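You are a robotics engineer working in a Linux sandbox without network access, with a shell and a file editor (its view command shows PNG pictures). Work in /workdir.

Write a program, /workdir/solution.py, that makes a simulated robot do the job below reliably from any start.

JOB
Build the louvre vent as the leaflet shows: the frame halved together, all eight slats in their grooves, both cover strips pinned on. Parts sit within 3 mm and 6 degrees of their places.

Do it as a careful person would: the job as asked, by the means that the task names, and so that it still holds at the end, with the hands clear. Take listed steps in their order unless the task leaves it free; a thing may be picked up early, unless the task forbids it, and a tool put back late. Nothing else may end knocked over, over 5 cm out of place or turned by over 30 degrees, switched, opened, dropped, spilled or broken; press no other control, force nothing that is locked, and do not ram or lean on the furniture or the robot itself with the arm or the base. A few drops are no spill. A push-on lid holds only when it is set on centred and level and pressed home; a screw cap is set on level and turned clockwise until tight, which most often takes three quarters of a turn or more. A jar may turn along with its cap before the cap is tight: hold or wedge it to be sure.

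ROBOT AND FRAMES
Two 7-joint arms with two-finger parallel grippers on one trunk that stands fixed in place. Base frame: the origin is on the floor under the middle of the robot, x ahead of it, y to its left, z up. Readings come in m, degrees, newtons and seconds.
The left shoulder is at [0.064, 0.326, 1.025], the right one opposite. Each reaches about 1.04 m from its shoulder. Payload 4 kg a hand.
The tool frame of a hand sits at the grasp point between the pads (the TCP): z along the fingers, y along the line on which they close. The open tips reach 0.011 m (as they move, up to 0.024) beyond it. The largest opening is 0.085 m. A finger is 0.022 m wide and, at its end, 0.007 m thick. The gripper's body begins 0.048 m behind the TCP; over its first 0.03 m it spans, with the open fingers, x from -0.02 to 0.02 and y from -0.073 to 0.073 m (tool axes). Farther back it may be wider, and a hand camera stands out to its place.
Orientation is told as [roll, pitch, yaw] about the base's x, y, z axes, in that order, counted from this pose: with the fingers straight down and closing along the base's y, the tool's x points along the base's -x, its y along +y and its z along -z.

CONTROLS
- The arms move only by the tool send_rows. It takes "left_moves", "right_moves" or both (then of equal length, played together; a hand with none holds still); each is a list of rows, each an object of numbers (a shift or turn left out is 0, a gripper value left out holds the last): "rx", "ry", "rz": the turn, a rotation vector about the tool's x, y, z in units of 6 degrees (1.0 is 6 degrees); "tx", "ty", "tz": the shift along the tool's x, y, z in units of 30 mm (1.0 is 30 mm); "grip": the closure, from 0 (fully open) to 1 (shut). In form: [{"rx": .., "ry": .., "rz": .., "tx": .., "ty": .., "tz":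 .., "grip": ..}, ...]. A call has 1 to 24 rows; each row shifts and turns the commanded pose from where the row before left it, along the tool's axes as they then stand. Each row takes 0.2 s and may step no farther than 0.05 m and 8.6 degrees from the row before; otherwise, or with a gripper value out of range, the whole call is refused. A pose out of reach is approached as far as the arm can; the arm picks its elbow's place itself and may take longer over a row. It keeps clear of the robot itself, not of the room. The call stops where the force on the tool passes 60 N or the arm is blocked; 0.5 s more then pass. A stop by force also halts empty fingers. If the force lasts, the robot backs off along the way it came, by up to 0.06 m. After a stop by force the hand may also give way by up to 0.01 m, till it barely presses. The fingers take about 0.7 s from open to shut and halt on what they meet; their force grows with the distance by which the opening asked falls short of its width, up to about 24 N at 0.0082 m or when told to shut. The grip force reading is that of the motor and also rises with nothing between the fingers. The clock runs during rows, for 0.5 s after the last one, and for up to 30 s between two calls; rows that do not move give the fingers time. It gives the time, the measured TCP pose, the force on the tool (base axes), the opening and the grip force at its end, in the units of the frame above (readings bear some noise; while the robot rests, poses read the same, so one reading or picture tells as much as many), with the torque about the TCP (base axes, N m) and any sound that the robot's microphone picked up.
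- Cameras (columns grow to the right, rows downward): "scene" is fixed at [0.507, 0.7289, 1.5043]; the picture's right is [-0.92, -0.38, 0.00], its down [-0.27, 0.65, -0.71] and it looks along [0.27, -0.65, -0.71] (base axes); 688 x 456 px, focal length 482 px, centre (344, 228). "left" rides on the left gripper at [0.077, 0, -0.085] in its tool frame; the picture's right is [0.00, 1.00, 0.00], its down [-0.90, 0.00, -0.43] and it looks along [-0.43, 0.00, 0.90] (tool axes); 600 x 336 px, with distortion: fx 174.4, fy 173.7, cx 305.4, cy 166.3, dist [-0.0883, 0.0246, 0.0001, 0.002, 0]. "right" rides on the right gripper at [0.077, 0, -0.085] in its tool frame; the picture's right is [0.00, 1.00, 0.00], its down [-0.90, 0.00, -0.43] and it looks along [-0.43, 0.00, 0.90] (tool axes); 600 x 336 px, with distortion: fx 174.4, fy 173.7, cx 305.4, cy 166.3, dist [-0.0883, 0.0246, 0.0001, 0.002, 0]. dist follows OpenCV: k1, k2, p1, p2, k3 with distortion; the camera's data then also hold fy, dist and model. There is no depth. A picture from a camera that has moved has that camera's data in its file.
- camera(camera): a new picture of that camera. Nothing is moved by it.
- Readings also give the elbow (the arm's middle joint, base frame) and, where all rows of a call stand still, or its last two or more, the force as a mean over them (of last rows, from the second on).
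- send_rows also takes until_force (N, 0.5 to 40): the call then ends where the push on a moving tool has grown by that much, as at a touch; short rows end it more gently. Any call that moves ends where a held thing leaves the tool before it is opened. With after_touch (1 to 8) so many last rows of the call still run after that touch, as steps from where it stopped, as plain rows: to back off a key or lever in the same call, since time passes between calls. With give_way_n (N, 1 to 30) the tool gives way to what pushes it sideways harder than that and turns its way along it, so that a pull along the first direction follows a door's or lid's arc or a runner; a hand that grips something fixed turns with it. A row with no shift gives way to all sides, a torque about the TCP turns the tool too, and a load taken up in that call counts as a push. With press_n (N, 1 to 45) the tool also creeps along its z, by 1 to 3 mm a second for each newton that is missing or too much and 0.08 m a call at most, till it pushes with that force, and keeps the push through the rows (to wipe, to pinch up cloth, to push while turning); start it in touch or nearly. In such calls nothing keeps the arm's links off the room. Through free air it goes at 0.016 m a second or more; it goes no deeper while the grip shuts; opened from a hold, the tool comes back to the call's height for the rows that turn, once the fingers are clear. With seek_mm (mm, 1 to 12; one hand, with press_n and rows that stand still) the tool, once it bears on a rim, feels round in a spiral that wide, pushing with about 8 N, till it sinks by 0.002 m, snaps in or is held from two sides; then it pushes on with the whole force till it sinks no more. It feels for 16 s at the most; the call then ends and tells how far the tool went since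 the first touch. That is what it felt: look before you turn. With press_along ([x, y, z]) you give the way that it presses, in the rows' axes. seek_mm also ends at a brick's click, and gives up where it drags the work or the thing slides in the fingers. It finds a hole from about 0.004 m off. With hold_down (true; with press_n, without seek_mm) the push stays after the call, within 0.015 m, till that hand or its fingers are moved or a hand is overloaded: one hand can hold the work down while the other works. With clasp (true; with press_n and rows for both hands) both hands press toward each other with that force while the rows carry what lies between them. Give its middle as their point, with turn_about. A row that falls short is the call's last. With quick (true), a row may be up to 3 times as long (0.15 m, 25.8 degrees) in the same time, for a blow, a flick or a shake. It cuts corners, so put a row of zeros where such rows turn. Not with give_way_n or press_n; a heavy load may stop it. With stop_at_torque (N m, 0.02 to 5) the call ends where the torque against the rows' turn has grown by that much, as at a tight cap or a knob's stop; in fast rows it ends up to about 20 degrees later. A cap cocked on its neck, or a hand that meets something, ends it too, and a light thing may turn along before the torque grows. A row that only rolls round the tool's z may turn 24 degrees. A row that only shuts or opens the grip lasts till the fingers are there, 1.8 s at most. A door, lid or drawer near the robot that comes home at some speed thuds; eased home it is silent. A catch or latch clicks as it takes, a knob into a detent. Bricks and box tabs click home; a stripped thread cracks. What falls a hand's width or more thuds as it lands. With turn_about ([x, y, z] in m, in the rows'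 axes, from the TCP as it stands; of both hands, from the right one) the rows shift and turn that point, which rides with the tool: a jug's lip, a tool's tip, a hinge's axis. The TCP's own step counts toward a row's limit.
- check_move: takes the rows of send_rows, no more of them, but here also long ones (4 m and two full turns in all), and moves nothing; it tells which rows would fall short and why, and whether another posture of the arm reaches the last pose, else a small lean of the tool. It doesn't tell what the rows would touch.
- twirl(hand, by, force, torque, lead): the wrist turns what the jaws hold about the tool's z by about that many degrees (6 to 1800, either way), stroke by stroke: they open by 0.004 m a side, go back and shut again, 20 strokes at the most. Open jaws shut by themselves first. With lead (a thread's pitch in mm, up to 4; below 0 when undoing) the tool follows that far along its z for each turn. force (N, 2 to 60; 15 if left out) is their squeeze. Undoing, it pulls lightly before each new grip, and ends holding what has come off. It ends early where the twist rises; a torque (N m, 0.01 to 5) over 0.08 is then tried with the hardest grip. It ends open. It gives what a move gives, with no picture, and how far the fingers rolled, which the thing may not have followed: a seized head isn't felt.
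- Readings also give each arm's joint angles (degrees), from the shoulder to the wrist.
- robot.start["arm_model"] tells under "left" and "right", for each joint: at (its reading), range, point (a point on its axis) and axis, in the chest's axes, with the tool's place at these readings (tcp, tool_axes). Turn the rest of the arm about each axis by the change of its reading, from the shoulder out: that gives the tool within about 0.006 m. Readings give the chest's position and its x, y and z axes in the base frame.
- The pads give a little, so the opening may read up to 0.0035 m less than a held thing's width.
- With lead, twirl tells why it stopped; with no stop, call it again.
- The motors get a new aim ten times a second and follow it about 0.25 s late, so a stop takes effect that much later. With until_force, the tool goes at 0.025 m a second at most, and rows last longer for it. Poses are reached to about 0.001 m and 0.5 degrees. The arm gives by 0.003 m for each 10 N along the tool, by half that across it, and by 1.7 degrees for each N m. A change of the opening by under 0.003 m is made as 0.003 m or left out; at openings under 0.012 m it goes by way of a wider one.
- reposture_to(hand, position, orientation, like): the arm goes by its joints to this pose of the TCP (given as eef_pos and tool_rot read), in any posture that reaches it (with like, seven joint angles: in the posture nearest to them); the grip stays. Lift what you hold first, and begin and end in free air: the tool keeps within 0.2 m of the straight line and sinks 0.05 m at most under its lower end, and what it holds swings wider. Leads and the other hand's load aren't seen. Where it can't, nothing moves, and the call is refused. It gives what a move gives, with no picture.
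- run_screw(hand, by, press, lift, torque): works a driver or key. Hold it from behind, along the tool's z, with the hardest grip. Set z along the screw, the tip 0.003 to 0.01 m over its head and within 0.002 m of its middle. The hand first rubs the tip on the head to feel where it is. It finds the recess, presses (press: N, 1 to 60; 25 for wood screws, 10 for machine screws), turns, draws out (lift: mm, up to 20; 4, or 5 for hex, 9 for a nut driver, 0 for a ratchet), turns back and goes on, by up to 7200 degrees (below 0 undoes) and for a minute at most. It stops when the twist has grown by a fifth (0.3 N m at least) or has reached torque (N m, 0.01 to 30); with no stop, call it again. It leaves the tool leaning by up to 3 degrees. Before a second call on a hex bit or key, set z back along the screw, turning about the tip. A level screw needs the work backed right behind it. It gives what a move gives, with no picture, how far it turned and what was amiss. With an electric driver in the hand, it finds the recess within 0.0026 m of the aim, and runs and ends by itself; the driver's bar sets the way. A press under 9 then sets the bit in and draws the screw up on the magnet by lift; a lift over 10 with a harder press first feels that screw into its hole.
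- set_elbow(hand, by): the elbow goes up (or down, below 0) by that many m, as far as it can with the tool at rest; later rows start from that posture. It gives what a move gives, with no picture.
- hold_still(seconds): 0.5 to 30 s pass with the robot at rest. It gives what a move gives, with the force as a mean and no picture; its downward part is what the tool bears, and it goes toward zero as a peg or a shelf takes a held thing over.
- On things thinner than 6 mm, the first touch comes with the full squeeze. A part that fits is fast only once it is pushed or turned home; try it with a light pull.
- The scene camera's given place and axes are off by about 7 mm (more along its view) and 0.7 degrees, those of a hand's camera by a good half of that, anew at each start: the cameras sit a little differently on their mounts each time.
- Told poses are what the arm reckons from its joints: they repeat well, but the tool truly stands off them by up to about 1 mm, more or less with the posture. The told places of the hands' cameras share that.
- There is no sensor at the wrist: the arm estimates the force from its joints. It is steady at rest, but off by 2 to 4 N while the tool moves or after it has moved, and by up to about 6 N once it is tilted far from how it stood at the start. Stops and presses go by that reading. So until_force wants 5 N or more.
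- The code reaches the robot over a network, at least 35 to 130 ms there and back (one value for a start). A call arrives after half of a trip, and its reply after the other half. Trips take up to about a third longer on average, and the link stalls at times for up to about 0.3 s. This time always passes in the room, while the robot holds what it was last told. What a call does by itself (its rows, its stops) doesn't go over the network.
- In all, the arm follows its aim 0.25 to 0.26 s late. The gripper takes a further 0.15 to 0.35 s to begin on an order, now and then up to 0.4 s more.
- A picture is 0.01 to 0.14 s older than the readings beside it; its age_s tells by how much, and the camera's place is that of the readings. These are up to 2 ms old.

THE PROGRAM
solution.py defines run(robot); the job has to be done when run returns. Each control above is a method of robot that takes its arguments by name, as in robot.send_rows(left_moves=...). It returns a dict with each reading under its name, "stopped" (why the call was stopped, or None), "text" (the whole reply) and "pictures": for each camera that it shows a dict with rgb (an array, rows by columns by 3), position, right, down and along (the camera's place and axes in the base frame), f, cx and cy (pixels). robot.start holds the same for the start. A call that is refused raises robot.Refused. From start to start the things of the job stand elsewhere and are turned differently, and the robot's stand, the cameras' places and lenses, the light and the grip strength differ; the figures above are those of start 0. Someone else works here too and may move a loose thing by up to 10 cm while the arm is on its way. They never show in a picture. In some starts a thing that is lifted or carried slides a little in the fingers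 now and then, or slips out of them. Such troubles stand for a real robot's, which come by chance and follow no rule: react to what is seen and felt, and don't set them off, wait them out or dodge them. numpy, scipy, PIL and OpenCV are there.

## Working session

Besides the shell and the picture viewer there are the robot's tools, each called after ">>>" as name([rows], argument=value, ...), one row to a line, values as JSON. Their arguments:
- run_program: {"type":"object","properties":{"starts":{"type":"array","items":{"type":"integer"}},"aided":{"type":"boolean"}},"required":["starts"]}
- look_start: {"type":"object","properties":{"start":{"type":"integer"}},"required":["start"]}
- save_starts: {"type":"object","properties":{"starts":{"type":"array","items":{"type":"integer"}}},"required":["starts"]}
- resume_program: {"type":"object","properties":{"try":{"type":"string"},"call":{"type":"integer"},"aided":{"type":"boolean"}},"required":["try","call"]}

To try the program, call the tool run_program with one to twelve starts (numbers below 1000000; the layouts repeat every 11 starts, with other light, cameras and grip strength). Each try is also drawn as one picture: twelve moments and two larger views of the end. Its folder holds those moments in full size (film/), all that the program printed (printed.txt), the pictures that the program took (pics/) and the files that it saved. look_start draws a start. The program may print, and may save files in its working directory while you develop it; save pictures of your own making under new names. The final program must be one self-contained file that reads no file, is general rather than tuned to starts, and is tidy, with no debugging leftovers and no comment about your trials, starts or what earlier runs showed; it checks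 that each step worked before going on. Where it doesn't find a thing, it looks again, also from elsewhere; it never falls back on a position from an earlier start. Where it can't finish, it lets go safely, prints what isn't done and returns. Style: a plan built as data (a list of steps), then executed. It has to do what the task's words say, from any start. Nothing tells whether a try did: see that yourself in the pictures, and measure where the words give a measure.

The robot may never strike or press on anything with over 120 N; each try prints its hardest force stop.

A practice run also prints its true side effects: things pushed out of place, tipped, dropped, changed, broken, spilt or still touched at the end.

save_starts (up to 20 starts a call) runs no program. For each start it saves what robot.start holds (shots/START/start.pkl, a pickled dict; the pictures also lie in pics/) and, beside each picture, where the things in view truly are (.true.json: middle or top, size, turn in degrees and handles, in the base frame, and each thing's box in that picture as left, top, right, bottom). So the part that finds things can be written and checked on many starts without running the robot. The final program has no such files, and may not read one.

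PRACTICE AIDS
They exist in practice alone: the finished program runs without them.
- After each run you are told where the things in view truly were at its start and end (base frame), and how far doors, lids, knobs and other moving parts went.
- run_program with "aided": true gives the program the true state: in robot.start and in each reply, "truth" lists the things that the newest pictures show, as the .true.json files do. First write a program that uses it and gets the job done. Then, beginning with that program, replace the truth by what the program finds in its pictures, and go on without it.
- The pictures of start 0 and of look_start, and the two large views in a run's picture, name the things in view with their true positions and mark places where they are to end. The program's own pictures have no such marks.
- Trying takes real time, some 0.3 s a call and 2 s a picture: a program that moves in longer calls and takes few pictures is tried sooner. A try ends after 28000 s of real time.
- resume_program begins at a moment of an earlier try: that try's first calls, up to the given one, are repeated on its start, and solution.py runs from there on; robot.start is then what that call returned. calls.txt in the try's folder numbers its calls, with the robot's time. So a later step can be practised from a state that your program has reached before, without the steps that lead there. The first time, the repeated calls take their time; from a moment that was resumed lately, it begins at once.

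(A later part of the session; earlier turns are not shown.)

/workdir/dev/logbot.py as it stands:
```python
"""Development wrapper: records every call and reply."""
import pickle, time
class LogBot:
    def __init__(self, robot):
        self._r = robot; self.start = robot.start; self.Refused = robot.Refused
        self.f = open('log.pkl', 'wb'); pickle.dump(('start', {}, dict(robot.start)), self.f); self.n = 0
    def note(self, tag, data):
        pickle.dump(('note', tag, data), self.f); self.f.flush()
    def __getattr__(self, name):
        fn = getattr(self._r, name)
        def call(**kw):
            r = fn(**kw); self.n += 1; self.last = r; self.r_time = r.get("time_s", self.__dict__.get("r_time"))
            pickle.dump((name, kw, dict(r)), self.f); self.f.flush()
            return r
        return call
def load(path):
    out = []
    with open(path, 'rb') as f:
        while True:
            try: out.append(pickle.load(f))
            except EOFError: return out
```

```bash
cd /workdir && cat src/d_vision.py src/b_parts.py
```

```text
# ---------------------------------------------------------------- seeing

def finger_reach(width):
    """How far the finger tips stand beyond the tool's origin at an opening."""
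    return 57.15 * np.sqrt(1 - (width / 114.3 - 0.103) ** 2) - 32.85


def gripper_outline(width):
    """The gripper as convex pieces, each a list of corners in the tool's axes."""
    pad, tip = width / 2, finger_reach(width)
    pieces = [(11, [(pad, tip), (pad + 7, tip), (pad + 7, tip - 38), (pad, tip - 38)]),
              (7, [(pad, tip - 7), (pad + 14, tip - 7), (pad + 14, tip - 50), (pad, tip - 50)]),
              (19, [(pad + 1, tip - 41), (pad + 14, tip - 41), (20, -80), (6, -80)]),
              (14, [(pad + 8, tip - 43), (pad + 30, tip - 43), (72, -88), (20, -88)]),
              (19, [(0, -54), (22, -60), (45, -85), (0, -90)])]
    return [[(x, side * y, z) for x in (-half, half) for y, z in corners]
            for half, corners in pieces for side in (-1, 1)]


class View:
    """A picture from a hand's camera."""

    def __init__(self, hand, picture):
        self.hand, self.tool, self.lens = hand, hand.pose, picture
        self.held = [Part('', hand.load.shape, hand.load.pose)] if hand.load else []
        self.image = cv2.GaussianBlur(picture['rgb'].astype(np.float32), (0, 0), 0.6)
        self.told = shift(*hand.pose[:3, 3])
        self.told[:3, :3] = camera_axes(picture)
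        self.warp = np.eye(4)  # from the table's coordinates to those that the arm reckons in here
        self.free = np.full(self.image.shape[:2], 255, np.uint8)
        for piece in gripper_outline(hand.width):
            points = [np.add(a, b) / 2 for a, b in itertools.combinations_with_replacement(piece, 2)]
            pixels = self.project(carry(inv(self.camera) @ self.tool, points))
            cv2.fillConvexPoly(self.free, cv2.convexHull(pixels.astype(np.int32)), 0)
        self.free = cv2.erode(self.free, np.ones((2 * hand.margin + 1,) * 2, np.uint8))
        self.free = cv2.erode(self.free, np.ones((7, 7), np.uint8), borderValue=0)

    @property
    def camera(self):
        return self.told @ self.hand.eye

    def project(self, points):
        k1, k2, p1, p2, k3 = self.lens['dist']
        depth = np.maximum(points[..., 2], 0.35 * norm(points, axis=-1))
        x, y = points[..., 0] / depth, points[..., 1] / depth
        r = x * x + y * y
        scale = 1 + r * (k1 + r * (k2 + r * k3))
        return np.stack([self.lens['f'] * (x * scale + 2 * p1 * x * y + p2 * (r + 2 * x * x)) + self.lens['cx'],
                         self.lens['fy'] * (y * scale + p1 * (r + 2 * y * y) + 2 * p2 * x * y) + self.lens['cy']], -1)

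    def shows(self, pixels):
        return sample(self.free, pixels) == 255


def camera_axes(picture):
    return Rotation.from_matrix(np.array([picture['right'], picture['down'], picture['along']]).T).as_matrix()


def sample(image, pixels):
    grid = np.atleast_2d(pixels[..., 0]).astype(np.float32), np.atleast_2d(pixels[..., 1]).astype(np.float32)
    return cv2.remap(image, *grid, cv2.INTER_LINEAR).reshape(pixels.shape[:-1] + image.shape[2:])


def placed(view, part):
    """The part's pose as the view's arm reckons it."""
    return part.pose if part is view.hand.load else view.warp @ part.pose


def shown_edges(view, part):
    return part.shape.held_edges if part is view.hand.load else part.shape.edges


def hidden(view, points, parts):
    """Which of the points lie behind one of the parts."""
    covered = np.zeros(len(points), bool)
    for part in parts:
        into = inv(placed(view, part))
        start = carry(into, points)
        way = carry(into, view.camera[:3, 3]) - start + 1e-9
        for low, high in part.shape.boxes:
            a, b = (low + 0.5 - start) / way, (high - 0.5 - start) / way
            covered |= np.maximum(np.minimum(a, b).max(1), 0) < np.minimum(np.maximum(a, b).min(1), 1)
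    return covered


COARSEST = 0.33  # pixels to a mm; where a face shows smaller than this, its edges run together


class Match:
    """The edges of a part that a view should show, and where the picture has them."""

    def __init__(self, view, part, parts, reach):
        self.view, self.part = view, part
        edges, pose = shown_edges(view, part), placed(view, part)
        to_camera = inv(view.camera) @ pose
        points = carry(to_camera, edges[:, 0])
        pixels = view.project(points)
        along, inward = (view.project(points + edges[:, k] @ to_camera[:3, :3].T) - pixels for k in (1, 2))
        length, signed = norm(along, axis=1) + 1e-9, edges[:, 2].any(1)
        along /= length[:, None]
        normal = along[:, ::-1] * (1, -1)
        breadth = np.where(signed, (normal * inward).sum(1), 1)
        keep = view.shows(pixels) & (norm(points, axis=1) < 420) & (np.minimum(length, abs(breadth)) > COARSEST)
        keep[keep] = ~hidden(view, carry(pose, edges[keep, 0]), parts)
        self.edges, self.signed, pixels, along = edges[keep], signed[keep], pixels[keep], along[keep]
        if not keep.any():
            return
        self.normal = (normal * np.sign(breadth)[:, None])[keep]
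        steps = np.arange(-reach - 1.5, reach + 1.51, 0.5)
        spots = pixels[:, None] + steps[:, None] * self.normal[:, None]
        profile = np.mean([sample(view.image, spots + k * along[:, None]) for k in (-0.8, 0, 0.8)], 0)
        slope = profile[:, 4:] - profile[:, :-4]
        slope = np.where(self.signed[:, None], slope @ part.shape.colour, 0.6 * norm(slope, axis=2))
        steps, rows = steps[2:-2], np.arange(len(pixels))
        peaks = (slope[:, 1:-1] >= slope[:, :-2]) & (slope[:, 1:-1] > slope[:, 2:])
        best = (peaks * slope[:, 1:-1] / (1 + (steps[1:-1] / reach) ** 2)).argmax(1)
        before, top, after = (slope[rows, best + k] for k in range(3))
        offset = steps[best + 1] + 0.25 * (before - after) / np.minimum(before - 2 * top + after, -1e-6)
        self.weight = peaks[rows, best] * np.clip(top / 10 - 0.5, 0, 1) * view.shows(spots[rows, best + 3])
        self.seen = pixels + np.clip(offset, -reach, reach)[:, None] * self.normal

    def misfit(self):
        """Pixel errors, the points in the camera's axes and how the errors grow as the points move."""
        points = carry(inv(self.view.camera) @ placed(self.view, self.part), self.edges[:, 0])
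        error = lambda moved: ((self.view.project(moved) - self.seen) * self.normal).sum(1)
        errors = error(points)
        return errors, points, np.stack([error(points + 0.01 * step) - errors for step in np.eye(3)], 1) / 0.01


# How freely a pose may change in a fit: along X, Y and Z and about them.
UNKNOWN = (30, 30, 0.01, 0.01, 0.01, 10)
STANDING = (3, 3, 0.01, 0.01, 0.01, 1.5)
LAID = (1, 1, 0.01, 0.01, 0.01, 0.4)
RESTING = (0.5, 0.5, 0.01, 0.01, 0.01, 0.08)
STILL = (0.1, 0.1, 0.01, 0.01, 0.01, 0.03)
RACKING = (0.1, 0.6, 0.01, 0.01, 0.01, 0.03)
JOINTED = (0.3, 0.4, 0.01, 0.01, 0.01, 0.3)
GROOVED = (1, 0.3, 3, 0.5, 2, 0.3)
IN_HAND = {SLAT: (0.01, 0.4, 4, 0.01, 0.01, 0.01), PIN: (3, 0.7, 0.3, 0.01, 0.01, 0.01)}  # little of these shows
WARP = (0.4, 0.4, 0.4, 0.1, 0.1, 0.1)
EYE = (5, 5, 5, 0.7, 0.7, 0.7)


def fit(views, loose, parts, reaches=(6, 4, 2.5, 2), calibrate=False):
    """Moves parts, views and, if asked, the cameras' mounts until the parts' edges lie on those in the pictures.

    loose maps each part to be fitted to its freedom; parts are all that may hide something.
    Returns for each loose part how many of its lengthwise and crosswise edge samples were found and were in view.
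    """
    hands = list({view.hand: None for view in views}) if calibrate else []
    slots = {thing: slice(6 * i, 6 * i + 6) for i, thing in enumerate([*loose, *views, *hands])}
    spread = np.r_[np.ravel([*loose.values()] + [WARP] * len(views) + [EYE] * len(hands)), 0.3]
    total = np.zeros(len(spread))  # the last entry is how far bright faces bloom, in pixels
    for reach in reaches:
        matches = [Match(view, part, parts, reach) for view in views for part in loose if len(shown_edges(view, part))]
        matches = [match for match in matches if len(match.edges)]
        blocks, errors, weights = [np.zeros((0, len(spread)))], [[]], [[]]
        for match in matches:
            view, part = match.view, match.part
            error, points, gradient = match.misfit()
            block = np.zeros((len(error), len(spread)))
            movers = [(thing, placed(view, thing), 1) for thing in (part, part.base) if thing in loose]
            movers += [(view.hand, view.camera, -1)] * calibrate
            movers += [(view, view.camera, 1)] * (part is not view.hand.load)
            for thing, frame, sign in movers:
                into = inv(frame) @ view.camera
                pull = sign * gradient @ into[:3, :3].T
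                block[:, slots[thing]] = np.c_[pull, np.radians(np.cross(carry(into, points), pull))]
            block[:, -1] = -1.0 * match.signed
            blocks.append(block)
            errors.append(error + block[:, -1] * total[-1])
            weights.append(match.weight)
        jacobian, errors, weights = np.vstack(blocks), np.concatenate(errors), np.concatenate(weights)
        step = np.zeros(len(spread))
        for scale in reach * np.geomspace(0.6, 0.2, 8):
            trust = jacobian.T * weights / (1 + ((errors + jacobian @ step) / scale) ** 2) / max(0.5, scale) ** 2
            step = -np.linalg.solve(trust @ jacobian + np.diag(spread ** -2.0), trust @ errors + total / spread ** 2)
        total += step
        for part in loose:
            move_with_riders(part, part.pose @ twist(step[slots[part]]), parts)
        for view in views:
            view.warp = view.camera @ twist(step[slots[view]]) @ inv(view.camera) @ view.warp
        for hand in hands:
            hand.eye = hand.eye @ twist(step[slots[hand]])
    tally = {part: np.zeros((2, 2)) for part in loose}
    for match in matches:
        error, _, gradient = match.misfit()
        good = (match.weight > 0.3) & (abs(error) < np.maximum(1.0, 0.9 * norm(gradient, axis=1)))
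        lengthwise = abs(match.edges[:, 1, match.part.shape.size.argmax()]) > 0.75
        tally[match.part] += [[(good & group).sum(), group.sum()] for group in (lengthwise, ~lengthwise)]
    return tally


def confirmed(tally):
    (long_found, long_shown), (cross_found, cross_shown) = tally
    return long_found >= max(6, 0.6 * long_shown) and cross_found + 1 >= 0.45 * cross_shown


# ---------------------------------------------------------------- finding parts that stand upright

CELL = 2.0
AREA = (470, 1050, -600, 600)  # the part of the table that is searched: x from, x to, y from, y to


def top_view(views, z):
    """The plane at height z in colours relative to the table's, and which cells of it were seen."""
    x, y = np.meshgrid(np.arange(*AREA[:2], CELL), np.arange(*AREA[2:], CELL), indexing='ij')
    plane = np.stack([x, y, np.full_like(x, z)], -1)
    total, weights = np.zeros((*x.shape, 3)), np.full(x.shape, 1e-12)
    for view in views:
        points = carry(inv(view.camera), plane)
        pixels = view.project(points)
        steep = (view.camera[2, 3] - z) / norm(points, axis=-1)
        weight = view.shows(pixels) * (steep > 0.45) * steep ** 8
        colours = sample(view.image, pixels)
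        table = (weight > 0) & (x > 530) & (x < 830) & (abs(y) < 520)
        if table.any():
            total += weight[..., None] * colours / np.median(colours[table], 0)
            weights += weight
    return (total / weights[..., None]).astype(np.float32), (weights > 1e-9).astype(np.float32)


def find_bars(views, shape, z, row=(0,), headings=range(-45, 46, 3)):
    """Poses at which the shape's top, or a row of them side by side, shows at height z, the likeliest first."""
    colours, seen = top_view(views, z)
    soft = cv2.blur(colours, (3, 3))
    tinted = (soft[..., 0] > 1.09 * soft[..., 1]) == (shape.colour is RED)
    layers = (colours @ shape.colour / shape.colour.sum()).astype(np.float32), seen, tinted.astype(np.float32)
    long = shape.size[:2].argmax()
    length, half = shape.size[long], shape.size[1 - long] / 2 / CELL
    spots = np.arange(-(length // 2 // CELL) - 12, length // 2 // CELL + 13) * CELL
    solid = np.any([(low[long] < spots) & (spots < high[long])
                    for low, high in shape.boxes if high[2] == shape.size[2]], 0)
    side = int(np.hypot(*seen.shape))
    along = lambda image, kernel: cv2.filter2D(image, -1, (kernel / kernel.sum())[:, None],
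                                               borderType=cv2.BORDER_CONSTANT)
    best, best_heading = np.zeros(seen.shape, np.float32), np.zeros(seen.shape)
    for angle in headings:
        warp = cv2.getRotationMatrix2D((seen.shape[1] / 2, seen.shape[0] / 2), -angle - 90 * long, 1)
        warp[:, 2] += (side - seen.shape[1]) / 2, (side - seen.shape[0]) / 2
        image, known, tint = (cv2.blur(cv2.warpAffine(layer, warp, (side, side)), (3, 3)) for layer in layers)
        inner, outer = max(round(half - 3), 0), round(half + 3)
        rise = np.minimum(*(np.roll(image, way * inner, 1) - np.roll(image, way * outer, 1) for way in (-1, 1)))
        known = (cv2.blur(known, (2 * outer + 1, 1)) > 0.99).astype(np.float32)
        bar = known * tint * np.tanh(np.maximum(rise, 0) / 0.3)
        score = along(bar, solid) / np.maximum(along(known, solid), 0.85) - 0.4 * along(bar, ~solid)
        score = np.mean([np.roll(score, round(offset / CELL), 1) for offset in row], 0)
        score = cv2.warpAffine(score, warp, seen.shape[::-1], flags=cv2.WARP_INVERSE_MAP | cv2.INTER_LINEAR)
        best_heading[score > best] = angle
        best = np.maximum(best, score)
    peaks = np.argwhere((best == cv2.dilate(best, np.ones((9, 9)))) & (best > 0.3))
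    return [shift(AREA[0] + CELL * i, AREA[2] + CELL * j, z - shape.size[2]) @ turn('z', best_heading[i, j])
            for i, j in sorted(peaks, key=lambda peak: -best[tuple(peak)])]


def find_leaflet(views, z):
    """The leaflet's pose, or None if it isn't near; its paper is much brighter and bluer than the table."""
    colours, _ = top_view(views, z)
    paper = (colours[..., 2] > np.maximum(1.6, colours[..., 0])).astype(np.float32)
    grid = np.stack(np.meshgrid(*[CELL * np.arange(-110, 111)] * 2, 0, indexing='ij'), -1)[:, :, 0]
    best, pose = 0.4, None
    for angle in range(-30, 31, 2):
        behind, along, _ = np.moveaxis(carry(turn('z', -angle), grid), 2, 0)
        foot = np.sign(behind) * (abs(behind) < 12) * (abs(along) < 210)
        _, score, _, (j, i) = cv2.minMaxLoc(cv2.filter2D(paper, -1, foot / (foot > 0).sum()))
        if score > best:
            best, pose = score, shift(AREA[0] + CELL * i, AREA[2] + CELL * j, z) @ turn('z', angle) @ shift(100)
    return pose


def table_edge(views, z):
    """The x at which the table begins in front of the robot; the floor and the table's trim are bluer than its top."""
    colours, seen = top_view(views, z)
    band = slice(int((-200 - AREA[2]) / CELL), int((200 - AREA[2]) / CELL))
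    off = (colours[:70, band, 2] > 1.2 * colours[:70, band, 0]) | (seen[:70, band] == 0)
    return AREA[0] + CELL * (np.nonzero(np.r_[1, off.mean(1)] > 0.3)[0].max())


# ---------------------------------------------------------------- parts

HEIGHT = 44.0                   # of the frame
JOINT_X, JOINT_Y = 80.0, 140.0  # the four halving joints and pin holes
NOTCH = 20.6
HEAD = 16.0                     # of a pin, across
SLANT = 35.0
SLAT_ROW = 29.0 * (np.arange(8) - 3.5)
PIN_ROW = 38.0 * (np.arange(4) - 1.5)
MOUTH = -13.87                  # Y from a seated slat's middle to the middle of its groove's mouth
RACK_FLOOR, BLOCK_FLOOR = 7.5, 10.0
RED, YELLOW = np.array([1.0, -0.6, 0.0]), np.array([0.0, 1.0, -0.3])  # channel mixes that show each wood


def line(start, end, inward=(0, 0, 0), spacing=4.0):
    """Samples of an edge as rows of point, tangent and, where it rims a bright face, the way into that face."""
    start, way = np.array(start, float), np.subtract(end, start)
    count = max(2, round(norm(way) / spacing))
    margin = min(2.5 / norm(way), 0.38)
    return [[start + share * way, way / norm(way), inward] for share in np.linspace(margin, 1 - margin, count)]


def outline(corners, z):
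    """The rim of a top face whose corners are given anticlockwise."""
    samples = []
    for (x0, y0), (x1, y1) in zip(corners, corners[1:] + corners[:1]):
        length = np.hypot(x1 - x0, y1 - y0)
        samples += line((x0, y0, z), (x1, y1, z), ((y0 - y1) / length, (x1 - x0) / length, 0), min(6, length / 8 + 1.5))
    return samples


def rectangle(x, y0, y1):
    return [(-x, y0), (x, y0), (x, y1), (-x, y1)]


def butts(x, y, height):
    """The upright and the top edges of a bar's two end faces."""
    return [sample for end in (-x, x) for sample in line((end, -y, height), (end, y, height), spacing=y / 4)
            + line((end, -y, 0), (end, -y, height)) + line((end, y, 0), (end, y, height))]


def compass(count):
    angles = np.arange(count) * 2 * np.pi / count
    return np.c_[np.cos(angles), np.sin(angles), 0 * angles]


def hole(x, y, z, radius):
    return [[(x, y, z) + radius * out, np.cross(UP, out), out] for out in compass(12)]


def box_skin(boxes):
    """Samples of the boxes' outer faces and edges: rows of point, two normals (alike on a face) and area or length."""
    rows = []
    for low, high in boxes:
        counts = np.maximum(np.round((high - low) / 10), 1)
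        inner = [low[k] + (np.arange(counts[k]) + 0.5) * (high - low)[k] / counts[k] for k in range(3)]
        for signs in itertools.product((-1, 0, 1), repeat=3):
            normals = np.diag(signs)[np.nonzero(signs)]
            if len(normals) in (1, 2):
                size = np.prod(((high - low) / counts)[np.equal(signs, 0)])
                points = itertools.product(*[(inner[k], [high[k]], [low[k]])[sign] for k, sign in enumerate(signs)])
                rows += [[*point, *normals[0], *normals[-1], size] for point in points]
    rows = np.array(rows)
    point, a, b = rows[:, :3], rows[:, 3:6], rows[:, 6:9]
    inside = lambda spot: ((boxes[:, 0] < spot[:, None]) & (spot[:, None] < boxes[:, 1])).all(2).any(1)
    return rows[~inside(point + 0.2 * a - 0.1 * b) & ~inside(point + 0.2 * b - 0.1 * a)]


def round_skin(profile):
    """The same for a turned part with a profile of radii and heights. Its faces count for more, as they are small."""
    rows, ways = [], compass(24)
    for start, end in zip(np.array(profile), np.array(profile[1:])):
        count = int(norm(end - start) / 6.5) + 1
        (rise, flare), length = (end - start)[::-1] / norm(end - start), norm(end - start) / count
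        normals = rise * ways - flare * UP
        for (radius, z), index in itertools.product(np.linspace(start, end, 2 * count + 1)[1::2], range(0, 24, 2)):
            point = radius * ways[index] + z * UP
            rows.append([*point, *normals[index], *normals[index], 2 * length * radius])
            rows += [[*point, *normals[index - 1], *normals[index + 1], length]] * bool(rise)
    return np.array(rows)


def moved_skin(pose, skin):
    return np.c_[carry(pose, skin[:, :3]), skin[:, 3:6] @ pose[:3, :3].T, skin[:, 6:9] @ pose[:3, :3].T, skin[:, 9]]


class Shape:
    """What a part looks like; its origin is in the middle of its underside.

    tint is log(red / green) and log(green / blue), less the table's. flips names the axes about which half a turn
    leaves it the same. axes lies in its middle, with X along its length.
    """

    def __init__(self, size, colour, tint, edges=(), boxes=None, in_hand=(), flips='', skin=None, holes=()):
        self.size, self.colour, self.tint, self.holes = np.array(size, float), colour, tint, holes
        self.edges, self.held_edges = np.reshape(edges, (-1, 3, 3)), np.reshape([*edges, *in_hand], (-1, 3, 3))
        bounds = self.size / 2 * [(-1, -1, 0), (1, 1, 2)]
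        self.boxes, self.corners = np.array(boxes or [bounds], float), list(itertools.product(*bounds.T))
        self.hull = list(itertools.product(*(np.linspace(a, b, int((b - a) / 45) + 2) for a, b in bounds.T)))
        self.skin = box_skin(self.boxes) if skin is None else skin
        middle = shift(z=self.size[2] / 2)
        self.axes = middle @ (np.eye(4), turn('z', 90), turn('y', 90))[self.size.argmax()]
        self.flips = [np.eye(4)] + [middle @ turn(axis, 180) @ inv(middle) for axis in flips]


RED_WOOD, PALE_WOOD = (0.2, 0.135), (0.03, 0.17)


def side_shape(inner):
    """A side whose grooves open towards inner * X."""
    a, b = JOINT_Y - NOTCH / 2, JOINT_Y + NOTCH / 2
    mouth = 4.3 / np.cos(np.radians(SLANT))
    grooves = [corner for y in SLAT_ROW + MOUTH
               for corner in ((10, y - mouth), (3, y - mouth), (3, y + mouth), (10, y + mouth))]
    top = [(inner * x, y) for x, y in [(-10, -a), (10, -a)] + grooves + [(10, a), (-10, a)]][::inner]
    edges = outline(top, HEIGHT) + outline(rectangle(10, b, 164), HEIGHT) + outline(rectangle(10, -164, -b), HEIGHT)
    spans = (-164, -b, 44), (-b, -a, 22), (-a, a, 44), (a, b, 22), (b, 164, 44)
    return Shape((20, 328, HEIGHT), RED, RED_WOOD, edges, [[(-10, y0, 0), (10, y1, z)] for y0, y1, z in spans])


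def end_shape():
    a, b = JOINT_X - NOTCH / 2, JOINT_X + NOTCH / 2
    edges = outline(rectangle(104, -10, 10), HEIGHT) + hole(JOINT_X, 0, HEIGHT, 4.2) + hole(-JOINT_X, 0, HEIGHT, 4.2)
    spans = (-104, -b, 0), (-b, -a, 22), (-a, a, 0), (a, b, 22), (b, 104, 0)
    boxes = [[(x0, -10, z), (x1, 10, HEIGHT)] for x0, x1, z in spans]
    return Shape((208, 20, HEIGHT), RED, RED_WOOD, edges, boxes, butts(104, 10, HEIGHT), 'z',
                 holes=[(-JOINT_X, 0), (JOINT_X, 0)])


def pin_shape():
    """In the hand, which closes along its Y, the camera sees the shank's flanks and the rim of its tip."""
    flanks = [sample for side in (-3.6, 3.6) for sample in line((0, side, 1), (0, side, 18), spacing=2)]
    tip = [[2.6 * out, np.cross(UP, out), 0 * UP] for out in compass(24) if abs(out[0]) > 0.8]
    return Shape((16, 16, 38), YELLOW, (-0.04, 0.27), (), [[(-7, -7, 26), (7, 7, 38)], [(-3, -3, 0), (3, 3, 26)]],
                 flanks + tip, skin=round_skin([(2.6, 0), (3.75, 3), (3.75, 26), (8, 26), (8, 34.5), (5, 38), (0, 38)]))


FAR_SIDE, NEAR_SIDE, END, PIN = side_shape(-1), side_shape(1), end_shape(), pin_shape()
STRIP = Shape((26, 328, 12), YELLOW, PALE_WOOD,
              outline(rectangle(13, -164, 164), 12) + hole(0, JOINT_Y, 12, 4.3) + hole(0, -JOINT_Y, 12, 4.3),
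              flips='xyz', holes=[(0, -JOINT_Y), (0, JOINT_Y)])
SLAT = Shape((152, 8, 42), YELLOW, (-0.03, 0.17), outline(rectangle(76, -4, 4), 42), flips='xyz')
BLOCK = Shape((48, 152, 20), YELLOW, PALE_WOOD, outline(rectangle(24, -76, 76), 20), holes=[(0, y) for y in PIN_ROW])
RACK = Shape((96, 236, 22), RED, (0.12, 0.12), boxes=[[(-48, -118, 0), (48, 118, RACK_FLOOR)]] + [
    [(-48, max(y - 10, -118), 0), (48, min(y + 10, 118), 22)] for y in 29.0 * np.arange(-4, 5)])
FRAME = Shape((208, 328, HEIGHT), RED, RED_WOOD)
LEAFLET = Shape((200, 430, 270), None, (0, 0),  # it leans back from its foot
                boxes=[[(15 * k - 100, -215, 45 * k), (100, 215, 45 * k + 45)] for k in range(6)], skin=())
SEAT = shift(z=24.2) @ turn('x', SLANT) @ shift(z=-21)  # of a slat, from a bar that spans the sides at its middle


class Part:
    def __init__(self, name, shape, pose=None):
        self.name, self.shape, self.pose = name, shape, pose
        self.base = None     # the part that it moves with
        self.astray = False  # it has to be searched for
        self.upset = False   # it was found lying so that the usual grasp won't do
        self.misses = 0      # how often it has missed its joint
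        self.fumbles = 0     # how often the fingers have failed to catch it


def move_with_riders(base, pose, parts):
    for part in parts:
        if part.base is base:
            part.pose = pose @ inv(base.pose) @ part.pose
    base.pose = pose


def clearance(shape, pose, other):
    """The gap on the table between a shape at a pose and another part; below zero where they overlap."""
    grid = [np.linspace(-size / 2, size / 2, int(size / 10) + 2) for size in shape.size[:2]]
    points = carry(inv(other.pose) @ pose, list(itertools.product(*grid, [0])))
    outside = abs(points[:, :2]) - other.shape.size[:2] / 2
    return (norm(np.maximum(outside, 0), axis=1) + np.minimum(outside.max(1), 0)).min()


def gaps(points, parts, table):
    """How far each point is from the table and the parts, up to 10 mm; below zero inside them."""
    least = np.minimum(points[:, 2] - table, 10)
    for part in parts:
        local = carry(inv(part.pose), points)
        near = (abs(local - part.shape.axes[:3, 3]) < part.shape.size / 2 + 10).all(1)
        if near.any():
            spots, boxes = local[near, None], part.shape.boxes
            gap = np.maximum(boxes[:, 0] - spots, spots - boxes[:, 1]).max(2).min(1)
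            for centre in part.shape.holes:
                gap = np.maximum(gap, 4.5 - norm(local[near, :2] - centre, axis=1))
            least[near] = np.minimum(least[near], gap)
    return least
```

```bash
cd /workdir && cat dev/x3.py; cat dev/hooks.py; cat lg; ./lg 053_start72 0 120
```

```text
SEED=3
MOVE={SLAT:.15,END:.8,STRIP:.7,PIN:.3,FAR_SIDE:.8,NEAR_SIDE:.8}
def run(robot):
    KEEP.append(1)
    rng=np.random.default_rng(int(1e4*abs(sum(robot.start['left_eef_pos'])+sum(robot.start['right_eef_pos'])))+SEED)
    job=begin(robot)
    moves={p for p in job.parts if rng.random()<MOVE.get(p.shape,0)}
    pick,look,due=Job.pick,Job.look,[]
    def late_pick(self,hand,part,*a,**k):
        if part in moves:moves.discard(part);due[:]=[part]
        try:return pick(self,hand,part,*a,**k)
        finally:due.clear()
    def late_look(self,hand,*a,**k):
        t=look(self,hand,*a,**k)
        if due:
            part=due.pop();p=part.base if part.base in(job.rack,job.block) else part
            along=rng.random()<.65
            for _ in range(200):
                d=rng.uniform(20,100)
                if along:v=(part.pose@part.shape.axes if part.shape is not PIN else p.pose@p.shape.axes)[:2,0]*d*rng.choice([-1,1])+rng.normal(0,2,2)
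                else:ang=rng.uniform(0,6.28);v=d*np.array([np.cos(ang),np.sin(ang)])
                pose=shift(*v)@p.pose@turn('z',rng.normal(0,1.5))
                tool=shift(*v,-55)@hand.at
                others=[o for o in job.known(p) if o.base is not p]
                if 540<pose[0,3]<870 and hand.reaches(tool) and job.room(tool,40,others)>3:
                    print('MOVED belief',part.name,(pose[:3,3]-p.pose[:3,3])@p.pose[:3,:2]);move_with_riders(p,pose,job.parts);break
        return t
    Job.pick,Job.look=late_pick,late_look
    go(job)


# ================================================================ development hooks
import sys, pickle, os, time, traceback, builtins
sys.path.insert(0,'/workdir/dev')
from logbot import LogBot
np.set_printoptions(precision=2,suppress=True,linewidth=200)
BOT=[None];JOB=[None];QUIET=[False]
SHAPES=dict(FAR_SIDE=FAR_SIDE,NEAR_SIDE=NEAR_SIDE,END=END,STRIP=STRIP,SLAT=SLAT,PIN=PIN,BLOCK=BLOCK,RACK=RACK,FRAME=FRAME,LEAFLET=LEAFLET)
def N():return BOT[0].n if BOT[0] else 0
def log(*a):
    if QUIET[0]:return
    with open('dev.txt','a') as f:builtins.print(f'[{N()}]',*a,file=f)
def print(*a):
    builtins.print(f'[{N()}]',*a);log('PRINT',*a)
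def bright(view,scale=1.5):
    im=(255*(view.lens['rgb']/255.)**.75).astype(np.uint8)[...,::-1];return cv2.resize(im,None,fx=scale,fy=scale,interpolation=cv2.INTER_CUBIC)
def dot(im,u,c,scale,r=9):cv2.circle(im,tuple(((u+.5)*scale*8-4).astype(int)),r,c,-1,cv2.LINE_AA,3)
def draw(view,parts,loose,scale=1.5,reach=2):
    im=bright(view,scale)
    c,_=cv2.findContours(cv2.resize(view.free,None,fx=scale,fy=scale,interpolation=0),cv2.RETR_LIST,cv2.CHAIN_APPROX_NONE);cv2.drawContours(im,c,-1,(255,128,0),1)
    for p in [p for p in loose if len(shown_edges(view,p))]:
        m=Match(view,p,parts,reach)
        if not len(m.edges):continue
        e,P,_=m.misfit()
        for u,w,ee in zip(view.project(P),m.weight,e):dot(im,u,(0,255,0) if w>.3 and abs(ee)<1 else (0,0,255),scale)
    return im[::-1,::-1].copy()
def overlay(v,shape,pose):
    im=bright(v,1);r=shape.skin;r=r[np.cross(r[:,3:6],r[:,6:9]).any(1)]
    for u in v.project(carry(inv(v.camera)@v.warp@pose,r[:,:3])):dot(im,u,(255,0,0),1,3 if shape is PIN else 8)
    return im[::-1,::-1]
KEY={FAR_SIDE:'far',NEAR_SIDE:'near',END:'vent end',STRIP:'strip',SLAT:'slat',PIN:'pin'}
def true_error(shape,pose,T=None):
    T=T or (getattr(BOT[0],'last',{}) or {}).get('truth') or []
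    c=(pose@shape.axes)[:3,3];E=[(np.array(t['centre'])*1000-c,t) for t in T if KEY.get(shape,'?') in t['name']]
    if not E:return ''
    e,t=min(E,key=lambda e:norm(e[0]));return f"TRUE {(e@pose[:3,:3]).round(1)}"+(f" BIG at {t['centre']} yaw {t['yaw']} tilt {t.get('tilt')}" if norm(e)>2.5 else '')
_fit=fit
def fit(views,loose,parts,*a,**k):
    before={p:p.pose for p in loose};tally=_fit(views,loose,parts,*a,**k)
    if QUIET[0]:return tally
    if len(views)<3:cv2.imwrite(f'fit{N():04d}.jpg',np.vstack([draw(v,parts,loose) for v in views]))
    v=views[-1];log('fit',v.hand.name,len(views),'warp',untwist(inv(v.camera)@v.warp@v.camera),a[:1])
    if len(views)>2:return tally
    for p in loose:
        held=p is v.hand.load
        log('      ',p.name,'HELD' if held else '',untwist(inv(before[p])@p.pose),tally[p].astype(int).tolist(),'' if confirmed(tally[p]) or p.shape is FRAME else 'missed',true_error(p.shape,inv(v.warp)@p.pose if held else p.pose))
    return tally
_search=search
def search(views,shape,known,table,spots,rng,upright=False):
    t=time.time();pose,share=_search(views,shape,known,table,spots,rng,upright)
    if QUIET[0]:return pose,share
    T=[t for v in views for t in getattr(v,'truth',None) or []]
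    if KEEP and shape in SHAPES.values():
        with open(f'case{N():04d}_{len(spots)}.pkl','wb') as f:Saver(f).dump((views,shape,known,table,spots[:2000].mean(0),spots[:2000].std(0),len(spots),upright,T))
    log('SEARCH',len(views),len(spots),'share %.2f'%share,(pose@shape.axes)[:3,3],'tilt %.0f'%tilt(pose),'%.0fs'%(time.time()-t),true_error(shape,pose,T))
    ims=[overlay(v,shape,pose) for v in views[-6:]];ims+=[ims[0]*0]*(len(ims)%2)
    cv2.imwrite(f'search{N():04d}_{int(t)%1000}.jpg',np.vstack([np.hstack(ims[i:i+2]) for i in range(0,len(ims),2)]));return pose,share
def traced(cls,name,show=lambda r:r):
    f=getattr(cls,name)
    def g(self,*a,**k):
        t=time.time();r=f(self,*a,**k);log(name.upper(),show(r),*(['%.0fs'%(time.time()-t)] if time.time()-t>5 else []));return r
    setattr(cls,name,g)
traced(Job,'note_grip',lambda r:'%.1f'%r);traced(Job,'press',lambda r:'%.1f'%r);traced(Job,'side_errors');traced(Job,'stands_ready');traced(Job,'sink',lambda r:r if r is None else r[:2,3]);traced(Job,'drag')
traced(Hand,'ease');traced(Hand,'rub');traced(Hand,'feel',lambda r:'%.1f'%r);traced(Hand,'can_follow');traced(Job,'seated')
traced(Job,'choose_pinch',lambda r:(r[0].name,round(r[1].merit,1),r[1].width,r[1].opening,untwist(r[1].approach@DOWN),untwist(r[1].hold@DOWN)))
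traced(Job,'choose_route',lambda r:r and [l.pose[:3,3].round() for l in r])
_view=Hand.view
def _v(self):
    v=_view(self);v.truth=BOT[0].last.get('truth');return v
Hand.view=_v
_move=Hand.move
def _logged(self,*goals,**kw):
    s=_move(self,*goals,**kw)
    log('  move',self.name,self.pose[:3,3].round(1),'err',(self.pose-self.warp@goals[-1])[:3,3],'F',self.force,'w %.1f'%self.width,'st %d'%self.stretch(self.pose),s or '')
    return s
Hand.move=_logged
DROPS={};KEEP=[]
_send=Hand.send
def _dropping(self,rows,**o):
    if self.load and DROPS.get(self.load.name) and len(rows)>5 and not o:
        share=DROPS[self.load.name].pop(0)
        if share is not None:
            k=max(2,int(len(rows)*share));rows=[dict(r) for r in rows[:k+1]];rows[k-2]['grip']=1-(self.width+12)/85
            self.robot.send_rows(**{f'{self.name}_moves':rows})
            self.read(self.robot.send_rows(**{f'{self.name}_moves':[{'grip':1}]}),anchor=True)
            log('INJECTED DROP',self.pose[:3,3].round());rows=[{'grip':1}]
    return _send(self,rows,**o)
Hand.send=_dropping
class Saver(pickle.Pickler):
    def persistent_id(s,o):
        if isinstance(o,Shape):return next(k for k,v in SHAPES.items() if v is o)
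        if o is BOT[0]:return 'BOT'
        if isinstance(o,type) and o.__name__ in('Job','Hand','Part','View'):return o.__name__
class Loader(pickle.Unpickler):
    def persistent_load(s,k):return BOT[0] if k=='BOT' else globals()[k]
def save(job,tag=''):
    with open(f'state{N():04d}.pkl','wb') as f:Saver(f).dump(job)
    log('====',tag)
def upgrade(job):
    if not hasattr(job,'leaflet'):job.leaflet=Part('leaflet',LEAFLET,shift(980,0,740));job.parts.append(job.leaflet)
    for p in job.parts:p.__dict__.setdefault('misses',0);p.__dict__.setdefault('fumbles',0)
    job.__dict__.setdefault('edge',518)
    return job
def begin(robot,path=None):
    BOT[0]=LogBot(robot)
    if not path:JOB[0]=Job(BOT[0]);return JOB[0]
    JOB[0]=upgrade(Loader(open(path,'rb')).load());BOT[0].n=int(path[-8:-4]);return JOB[0]
def saving(plan):
    def wrap(name,f):
        def g(job,*a):
            log('---- begin',name);f(job,*a);job.done.add(name);save(job,name)
        return g
    return [(name,wrap(name,f),*a) for name,f,*a in plan]
def verdict(job):
    """Compares the truth of the last pictures with the leaflet."""
    T={}
    for y in(-170,0):
        job.view_from(job.right,job.span(y)@shift(z=130)@stance(-90,-20))
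        for t in BOT[0].last.get('truth') or []:T[t['name'],tuple(t['centre'])]=t
    T=list(T.values());job.park(job.right)
    if not T:return
    F=job.near.pose@shift(80);want=[(FAR_SIDE,F@shift(80)),(NEAR_SIDE,F@shift(-80))]+[(END,F@shift(y=y)) for y in(-140,140)]+[(SLAT,F@shift(y=y)@SEAT) for y in SLAT_ROW]+[(STRIP,F@shift(x,0,44)) for x in(-80,80)]+[(PIN,F@shift(x,y,30)) for x in(-80,80) for y in(-140,140)]
    out=[]
    for sh,p in want:
        c=(p@sh.axes)[:3,3];d=[norm(np.array(t['centre'])*1000-c) for t in T if KEY[sh] in t['name']];out.append('%.1f'%min(d) if d and min(d)<25 else '?')
    print('VERDICT',' '.join(out))
def run_plan(robot,path=None,plan=PLAN,check=True):
    return go(begin(robot,path),plan,check)
def go(job,plan=PLAN,check=True):
    try:
        execute(job,saving(plan),(Trouble,BOT[0].Refused))
        if check and 'withdrawing' in job.done:verdict(job)
    except Exception:print(traceback.format_exc()[-1500:])
    return job
#!/bin/bash
# lg RUN from to [all]
f=/workdir/runs/$1/dev.txt
if [ "$4" = all ]; then pat='^$'; elif [ "$4" = fits ]; then pat='  move\|   frame'; else pat='  move\|   frame\|   end . \+\[\|far side \+\[\|near side \+\[\|^[^ ]* fit \|====\|SEATED True\|EASE True'; fi
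awk -F'[][]' -v a=$2 -v b=$3 '$2>=a && $2<=b' $f | grep -v "$pat" | cut -c1-${W:-160}
[0] ---- begin survey
[29] FEEL 7.5
[30] ---- begin far side
[36] PRINT far side: the near side was not caught
[47] SEARCH 5 80000 share 0.60 [701.48 -22.69 761.55] tilt 2 7s TRUE [-0.5  0.6  0.5]
[47] STANDS_READY True
[47] ---- begin far side
[56]        near side HELD [ 0.27 -0.35  0.22 -0.08  0.21 -0.03] [[55, 55], [23, 23]]  TRUE [ 0.4  0.3 -0.8]
[56] NOTE_GRIP 0.7
[69]        far side HELD [ 0.62  3.18 -1.49 -1.53  0.44 -0.58] [[58, 65], [25, 29]]  TRUE [ 0.7 59.  -0.7] BIG at [0.753, 0.068, 0.766] yaw -100.0 tilt 1
[69] NOTE_GRIP 5.4
[74] ---- begin near side
[82]        near side HELD [ 0.32 -0.26  0.27 -0.02  0.23 -0.12] [[54, 54], [22, 22]]  TRUE [-0.3  0.2 -0.3]
[82] NOTE_GRIP 0.9
[87] ---- begin end 1
[91] SIDE_ERRORS [0.22 0.68]
[93] PRINT MOVED belief end 1 [-26.58 -13.31]
[97] PRINT end 1: the end 1 was not caught
[107] SEARCH 5 80000 share 0.61 [ 656.64 -229.95  762.38] tilt 0 7s TRUE [-0.4  0.1 -0.4]
[107] STANDS_READY True
[107] ---- begin end 1
[111] SIDE_ERRORS [0.22 0.64]
[118]        end 1 HELD [ 1.27  0.07  1.26 -0.18 -0.33 -0.2 ] [[14, 16], [37, 49]]  TRUE [-0.4 -0.2 -0.6]
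[118] NOTE_GRIP 1.5
```

```bash
cd /workdir && cat src/[a-z]_*.py | diff - solution.py && echo same; ./lg 053_start72 58 330 | head -150
```

```text
same
[69]        far side HELD [ 0.62  3.18 -1.49 -1.53  0.44 -0.58] [[58, 65], [25, 29]]  TRUE [ 0.7 59.  -0.7] BIG at [0.753, 0.068, 0.766] yaw -100.0 tilt 1
[69] NOTE_GRIP 5.4
[74] ---- begin near side
[82]        near side HELD [ 0.32 -0.26  0.27 -0.02  0.23 -0.12] [[54, 54], [22, 22]]  TRUE [-0.3  0.2 -0.3]
[82] NOTE_GRIP 0.9
[87] ---- begin end 1
[91] SIDE_ERRORS [0.22 0.68]
[93] PRINT MOVED belief end 1 [-26.58 -13.31]
[97] PRINT end 1: the end 1 was not caught
[107] SEARCH 5 80000 share 0.61 [ 656.64 -229.95  762.38] tilt 0 7s TRUE [-0.4  0.1 -0.4]
[107] STANDS_READY True
[107] ---- begin end 1
[111] SIDE_ERRORS [0.22 0.64]
[118]        end 1 HELD [ 1.27  0.07  1.26 -0.18 -0.33 -0.2 ] [[14, 16], [37, 49]]  TRUE [-0.4 -0.2 -0.6]
[118] NOTE_GRIP 1.5
[122]        end 1 HELD [ 2.71  0.13 -1.49 -0.15 -1.06 -0.2 ] [[1, 18], [15, 49]] missed TRUE [-2.2  0.2  4.4] BIG at [0.681, 0.159, 0.791] yaw -100.0 tilt 9
[122] NOTE_GRIP inf
[123] PRINT end 1: the end 1 does not go into its notches
[124] CAN_FOLLOW True
[124] CHOOSE_ROUTE [array([ 657., -230.,  740.])]
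[131] FEEL 5.6 5s
[134] ---- begin end 1
[138] SIDE_ERRORS [1.27 0.45]
[145]        end 1 HELD [ 0.69  0.14  1.02 -0.16 -0.51 -0.37] [[13, 17], [41, 50]]  TRUE [-0.5 -0.3 -0.6]
[145] NOTE_GRIP 1.1
[149]        end 1 HELD [ 2.33  0.12 -2.83 -0.5  -0.52 -0.13] [[3, 18], [17, 50]] missed TRUE [-2.6 -0.3  4.5] BIG at [0.681, 0.158, 0.791] yaw -99.0 tilt 9
[149] NOTE_GRIP inf
[150] PRINT end 1: the end 1 does not go into its notches
[151] CAN_FOLLOW True
[151] CHOOSE_ROUTE [array([ 657., -230.,  740.])]
[158] FEEL 5.4 5s
[161] ---- begin end 1
[165] SIDE_ERRORS [0.71 1.98]
[172]        end 1 HELD [ 0.13  0.07  0.9  -0.44 -0.5  -0.1 ] [[13, 17], [44, 50]]  TRUE [-0.   0.1 -0. ]
[172] NOTE_GRIP 0.6
[176]        end 1 HELD [ 2.28  0.25 -1.31 -0.27 -0.69 -0.37] [[1, 18], [15, 50]] missed TRUE [-1.8 -0.4  4.2] BIG at [0.68, 0.159, 0.791] yaw -100.0 tilt 9
[176] NOTE_GRIP inf
[177] PRINT end 1: the end 1 does not go into its notches
[178] CAN_FOLLOW True
[178] CHOOSE_ROUTE [array([ 657., -230.,  740.])]
[185] FEEL 5.4
[188] ---- begin end 1
[192] SIDE_ERRORS [1.23 1.3 ]
[199]        end 1 HELD [-0.56  0.08  0.86 -0.26 -0.54 -0.11] [[13, 17], [40, 50]]  TRUE [-0.6 -0.3 -0.5]
[199] NOTE_GRIP 1.1
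[203]        end 1 HELD [ 2.55  0.18 -1.97 -0.23 -0.65 -0.28] [[2, 18], [15, 50]] missed TRUE [-2.7 -0.5  3.6] BIG at [0.681, 0.158, 0.791] yaw -100.0 tilt 9
[203] NOTE_GRIP inf
[204] PRINT end 1: the end 1 does not go into its notches
[205] CAN_FOLLOW True
[205] CHOOSE_ROUTE [array([ 657., -230.,  740.])]
[212] FEEL 5.9
[215] ---- begin end 1
[219] SIDE_ERRORS [0.11 2.56]
[227]        near side HELD [ 0.26 -0.33 -0.61 -0.19  0.19 -0.08] [[55, 55], [23, 23]]  TRUE [0.4 0.5 0.1]
[227] NOTE_GRIP 1.4
[236] SIDE_ERRORS [-0.1   0.43]
[243]        end 1 HELD [ 1.05  0.04  1.22 -0.22 -0.86 -0.23] [[13, 17], [41, 49]]  TRUE [-1.1 -0.3 -1. ]
[243] NOTE_GRIP 1.2
[247]        end 1 HELD [ 2.26  0.16 -3.52 -0.19  0.12 -0.23] [[2, 18], [15, 49]] missed TRUE [-2.5 -0.   5.4] BIG at [0.682, 0.159, 0.791] yaw -100.0 tilt 9
[247] NOTE_GRIP inf
[248] PRINT end 1: the end 1 does not go into its notches
[249] CAN_FOLLOW True
[249] CHOOSE_ROUTE [array([ 657., -230.,  740.])]
[256] FEEL 5.4 5s
[259] ---- begin end 1
[263] SIDE_ERRORS [0.39 0.91]
[270]        end 1 HELD [ 0.45  0.01  1.18 -0.34 -0.71 -0.07] [[13, 17], [40, 50]]  TRUE [-0.6 -0.2 -0.4]
[270] NOTE_GRIP 0.5
[274]        end 1 HELD [ 1.67  0.15  0.75  0.02 -1.22 -0.27] [[0, 18], [16, 50]] missed TRUE [-1.3 -0.5  0.9]
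[274] NOTE_GRIP inf
[275] PRINT end 1: the end 1 does not go into its notches
[276] CAN_FOLLOW True
[276] CHOOSE_ROUTE [array([ 657., -230.,  740.])]
[283] FEEL 5.6
[286] ---- begin end 1
[290] SIDE_ERRORS [-0.16  1.43]
[297]        end 1 HELD [ 0.23  0.12  0.11 -0.46 -0.   -0.04] [[14, 16], [43, 49]]  TRUE [-0.9  0.1  0.3]
[297] NOTE_GRIP 0.6
[301]        end 1 HELD [ 0.9  -0.09  0.74  0.04 -2.37 -0.17] [[19, 19], [46, 50]]  TRUE [0.4 0.2 0.2]
[301] NOTE_GRIP 3.7
[311] PRESS 16.0
[311] PRINT end 1: the end 1 has not dropped home
[322] SEARCH 5 80000 share 0.47 [685.1  158.85 778.2 ] tilt 5 7s TRUE [-0.1  0.1 -0.2]
[322] STANDS_READY False
[322] ---- begin end 1
[323] CAN_FOLLOW True
[323] CHOOSE_ROUTE [array([ 629., -178.,  740.])]
[323] CHOOSE_PINCH ('left', np.float64(6.3), np.float64(20.0), 36, array([ 5.84,  0.  , 58.1 ,  0.  , 14.  ,  0.  ]), array([ 5.84,  0.  , 58.1 ,  0.  , 14.  , 
```

```bash
cd /workdir && for s in 72 73 74 75; do echo == $s; grep PRINT runs/053_start$s/dev.txt | cut -c1-120 | head -70; done; ls runs/053_start72 | head -30
```

```text
== 72
[32] PRINT MOVED belief near side [-33.69  26.56]
[36] PRINT far side: the near side was not caught
[63] PRINT MOVED belief far side [ -8.16 -60.64]
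[93] PRINT MOVED belief end 1 [-26.58 -13.31]
[97] PRINT end 1: the end 1 was not caught
[123] PRINT end 1: the end 1 does not go into its notches
[150] PRINT end 1: the end 1 does not go into its notches
[177] PRINT end 1: the end 1 does not go into its notches
[204] PRINT end 1: the end 1 does not go into its notches
[248] PRINT end 1: the end 1 does not go into its notches
[275] PRINT end 1: the end 1 does not go into its notches
[311] PRINT end 1: the end 1 has not dropped home
[374] PRINT end 1: the end 1 has not dropped home
[445] PRINT end 1: the end 1 does not go into its notches
[472] PRINT end 1: the end 1 does not go into its notches
[516] PRINT end 1: the end 1 does not go into its notches
[529] PRINT Not done: end 1, end 2, squaring the frame, slat 1, slat 2, slat 3, slat 4, slat 5, slat 6, slat 7, slat 8, 
== 73
[32] PRINT MOVED belief near side [ 16.56 -23.7 ]
[36] PRINT far side: the near side was not caught
[90] PRINT far side: the near side is not where it was
[176] PRINT MOVED belief end 1 [-43.23  26.07]
[180] PRINT end 1: the end 1 was not caught
[248] PRINT MOVED belief end 2 [90.88 -0.57]
[253] PRINT end 2: the end 2 has slid in the fingers
[270] PRINT end 2: the end 2 is not where it was
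[378] PRINT MOVED belief slat 5 [44.64 -1.39]
[383] PRINT slat 5: the slat 5 has slid in the fingers
[402] PRINT slat 5: the slat 5 is not where it was
[434] PRINT slat 6: the slat 6 is not where it was
[454] PRINT slat 6: the slat 6 does not go into its grooves
[486] PRINT MOVED belief slat 7 [87.45  1.06]
[491] PRINT slat 7: the slat 7 has slid in the fingers
[510] PRINT slat 7: the slat 7 is not where it was
[546] PRINT slat 7: the slat 7 does not go into its grooves
[572] PRINT slat 7: the slat 7 does not go into its grooves
[597] PRINT slat 7: the slat 7 does not go into its grooves
[630] PRINT slat 8: the slat 8 is not where it was
[675] PRINT cover strip 1: the cover strip 1 is not where it was
[710] PRINT MOVED belief cover strip 2 [ 3.74 29.34]
[720] PRINT cover strip 2: the holes of the cover strip 2 are not over those of the frame
[726] PRINT cover strip 2: the cover strip 2 slipped out of the fingers
[753] PRINT MOVED belief pin 1 [-1.37 67.95]
[872] PRINT pin 1: the pin 1 does not find its hole
[1035] PRINT pin 1: the pin 1 is not home
[1164] PRINT pin 2: the pin block is not where it was
[1220] PRINT pin 3: the pin 3 was not caught
[1370] PRINT The louvre vent is built.
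[1375] PRINT VERDICT 0.7 0.9 0.6 0.6 1.3 1.2 0.5 1.0 1.2 1.1 0.9 1.0 0.9 1.3 ? 1.2 0.5 ?
== 74
[32] PRINT MOVED belief far side [ 0.72 23.81]
[45] PRINT MOVED belief near side [  0.47 -62.2 ]
[56] PRINT near side: the near side is not where it was
[74] PRINT near side: the near side slipped out of the fingers
[109] PRINT end 1: the end 1 slipped out of the fingers
[144] PRINT end 1: the end 1 has not dropped home
[205] PRINT end 1: the end 1 has not dropped home
[266] PRINT end 1: the end 1 has not dropped home
[321] PRINT end 1: the end 1 is not where it was
[388] PRINT end 1: the end 1 does not go into its notches
[416] PRINT end 1: the end 1 does not go into its notches
[447] PRINT end 1: the end 1 has not dropped home
[506] PRINT end 1: the end 1 has not dropped home
[541] PRINT end 1: the near side is not where it was
[647] PRINT end 1: the end 1 is not where it was
[752] PRINT end 2: the end 2 slipped out of the fingers
[915] PRINT MOVED belief cover strip 1 [ 1.35 66.39]
[925] PRINT cover strip 1: the holes of the cover strip 1 are not over those of the frame
[1002] PRINT MOVED belief pin 2 [  1.28 -42.46]
[1007] PRINT pin 2: the pin 2 was not caught
[1127] PRINT The louvre vent is built.
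[1132] PRINT VERDICT 1.8 1.0 0.9 1.1 0.5 0.2 1.0 0.6 1.0 0.6 0.9 0.7 0.9 1.8 0.3 0.7 ? ?
== 75
[32] PRINT MOVED belief far side [  0.51 -93.65]
[43] PRINT far side: the far side is not where it was
[162] PRINT MOVED belief end 2 [-64.79   4.24]
[167] PRINT end 2: the end 2 has slid in the fingers
[184] PRINT end 2: the end 2 is not where it was
[306] PRINT MOVED belief slat 6 [51.37 -2.31]
[311] PRINT slat 6: the slat 6 has slid in the fingers
[338] PRINT slat 6: the slat 6 is not where it was
[374] PRINT slat 6: the slat 6 does not go into its grooves
[405] PRINT slat 7: the slat 7 is not where it was
[464] PRINT MOVED belief cover strip 1 [-24.91 -22.92]
[468] PRINT cover strip 1: the cover strip 1 was not caught
[493] PRINT MOVED belief cover strip 2 [ -4.1  -33.61]
[503] PRINT cover strip 2: the cover strip 2 is not where it was
[560] PRINT MOVED belief pin 2 [ 1.16 58.36]
[564] PRINT pin 2: the pin 2 was not caught
[645] PRINT MOVED belief pin 4 [-0.14 76.82]
[650] PRINT pin 4: the pin 4 was not caught
[727] PRINT The louvre vent is built.
[732] PRINT VERDICT 1.6 0.9 1.4 1.5 1.5 1.8 1.4 1.7 1.7 1.7 1.2 1.7 1.0 1.6 2.0 1.4 ? ?
calls.txt
case0047_80000.pkl
case0107_80000.pkl
case0322_80000.pkl
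case0385_80000.pkl
dev.txt
film
film.png
fit0032.jpg
fit0050.jpg
fit0056.jpg
fit0061.jpg
fit0063.jpg
fit0069.jpg
fit0074.jpg
fit0076.jpg
fit0082.jpg
fit0087.jpg
fit0091.jpg
fit0093.jpg
fit0111.jpg
fit0113.jpg
fit0118.jpg
fit0122.jpg
fit0138.jpg
fit0140.jpg
fit0145.jpg
fit0149.jpg
fit0165.jpg
fit0167.jpg
```

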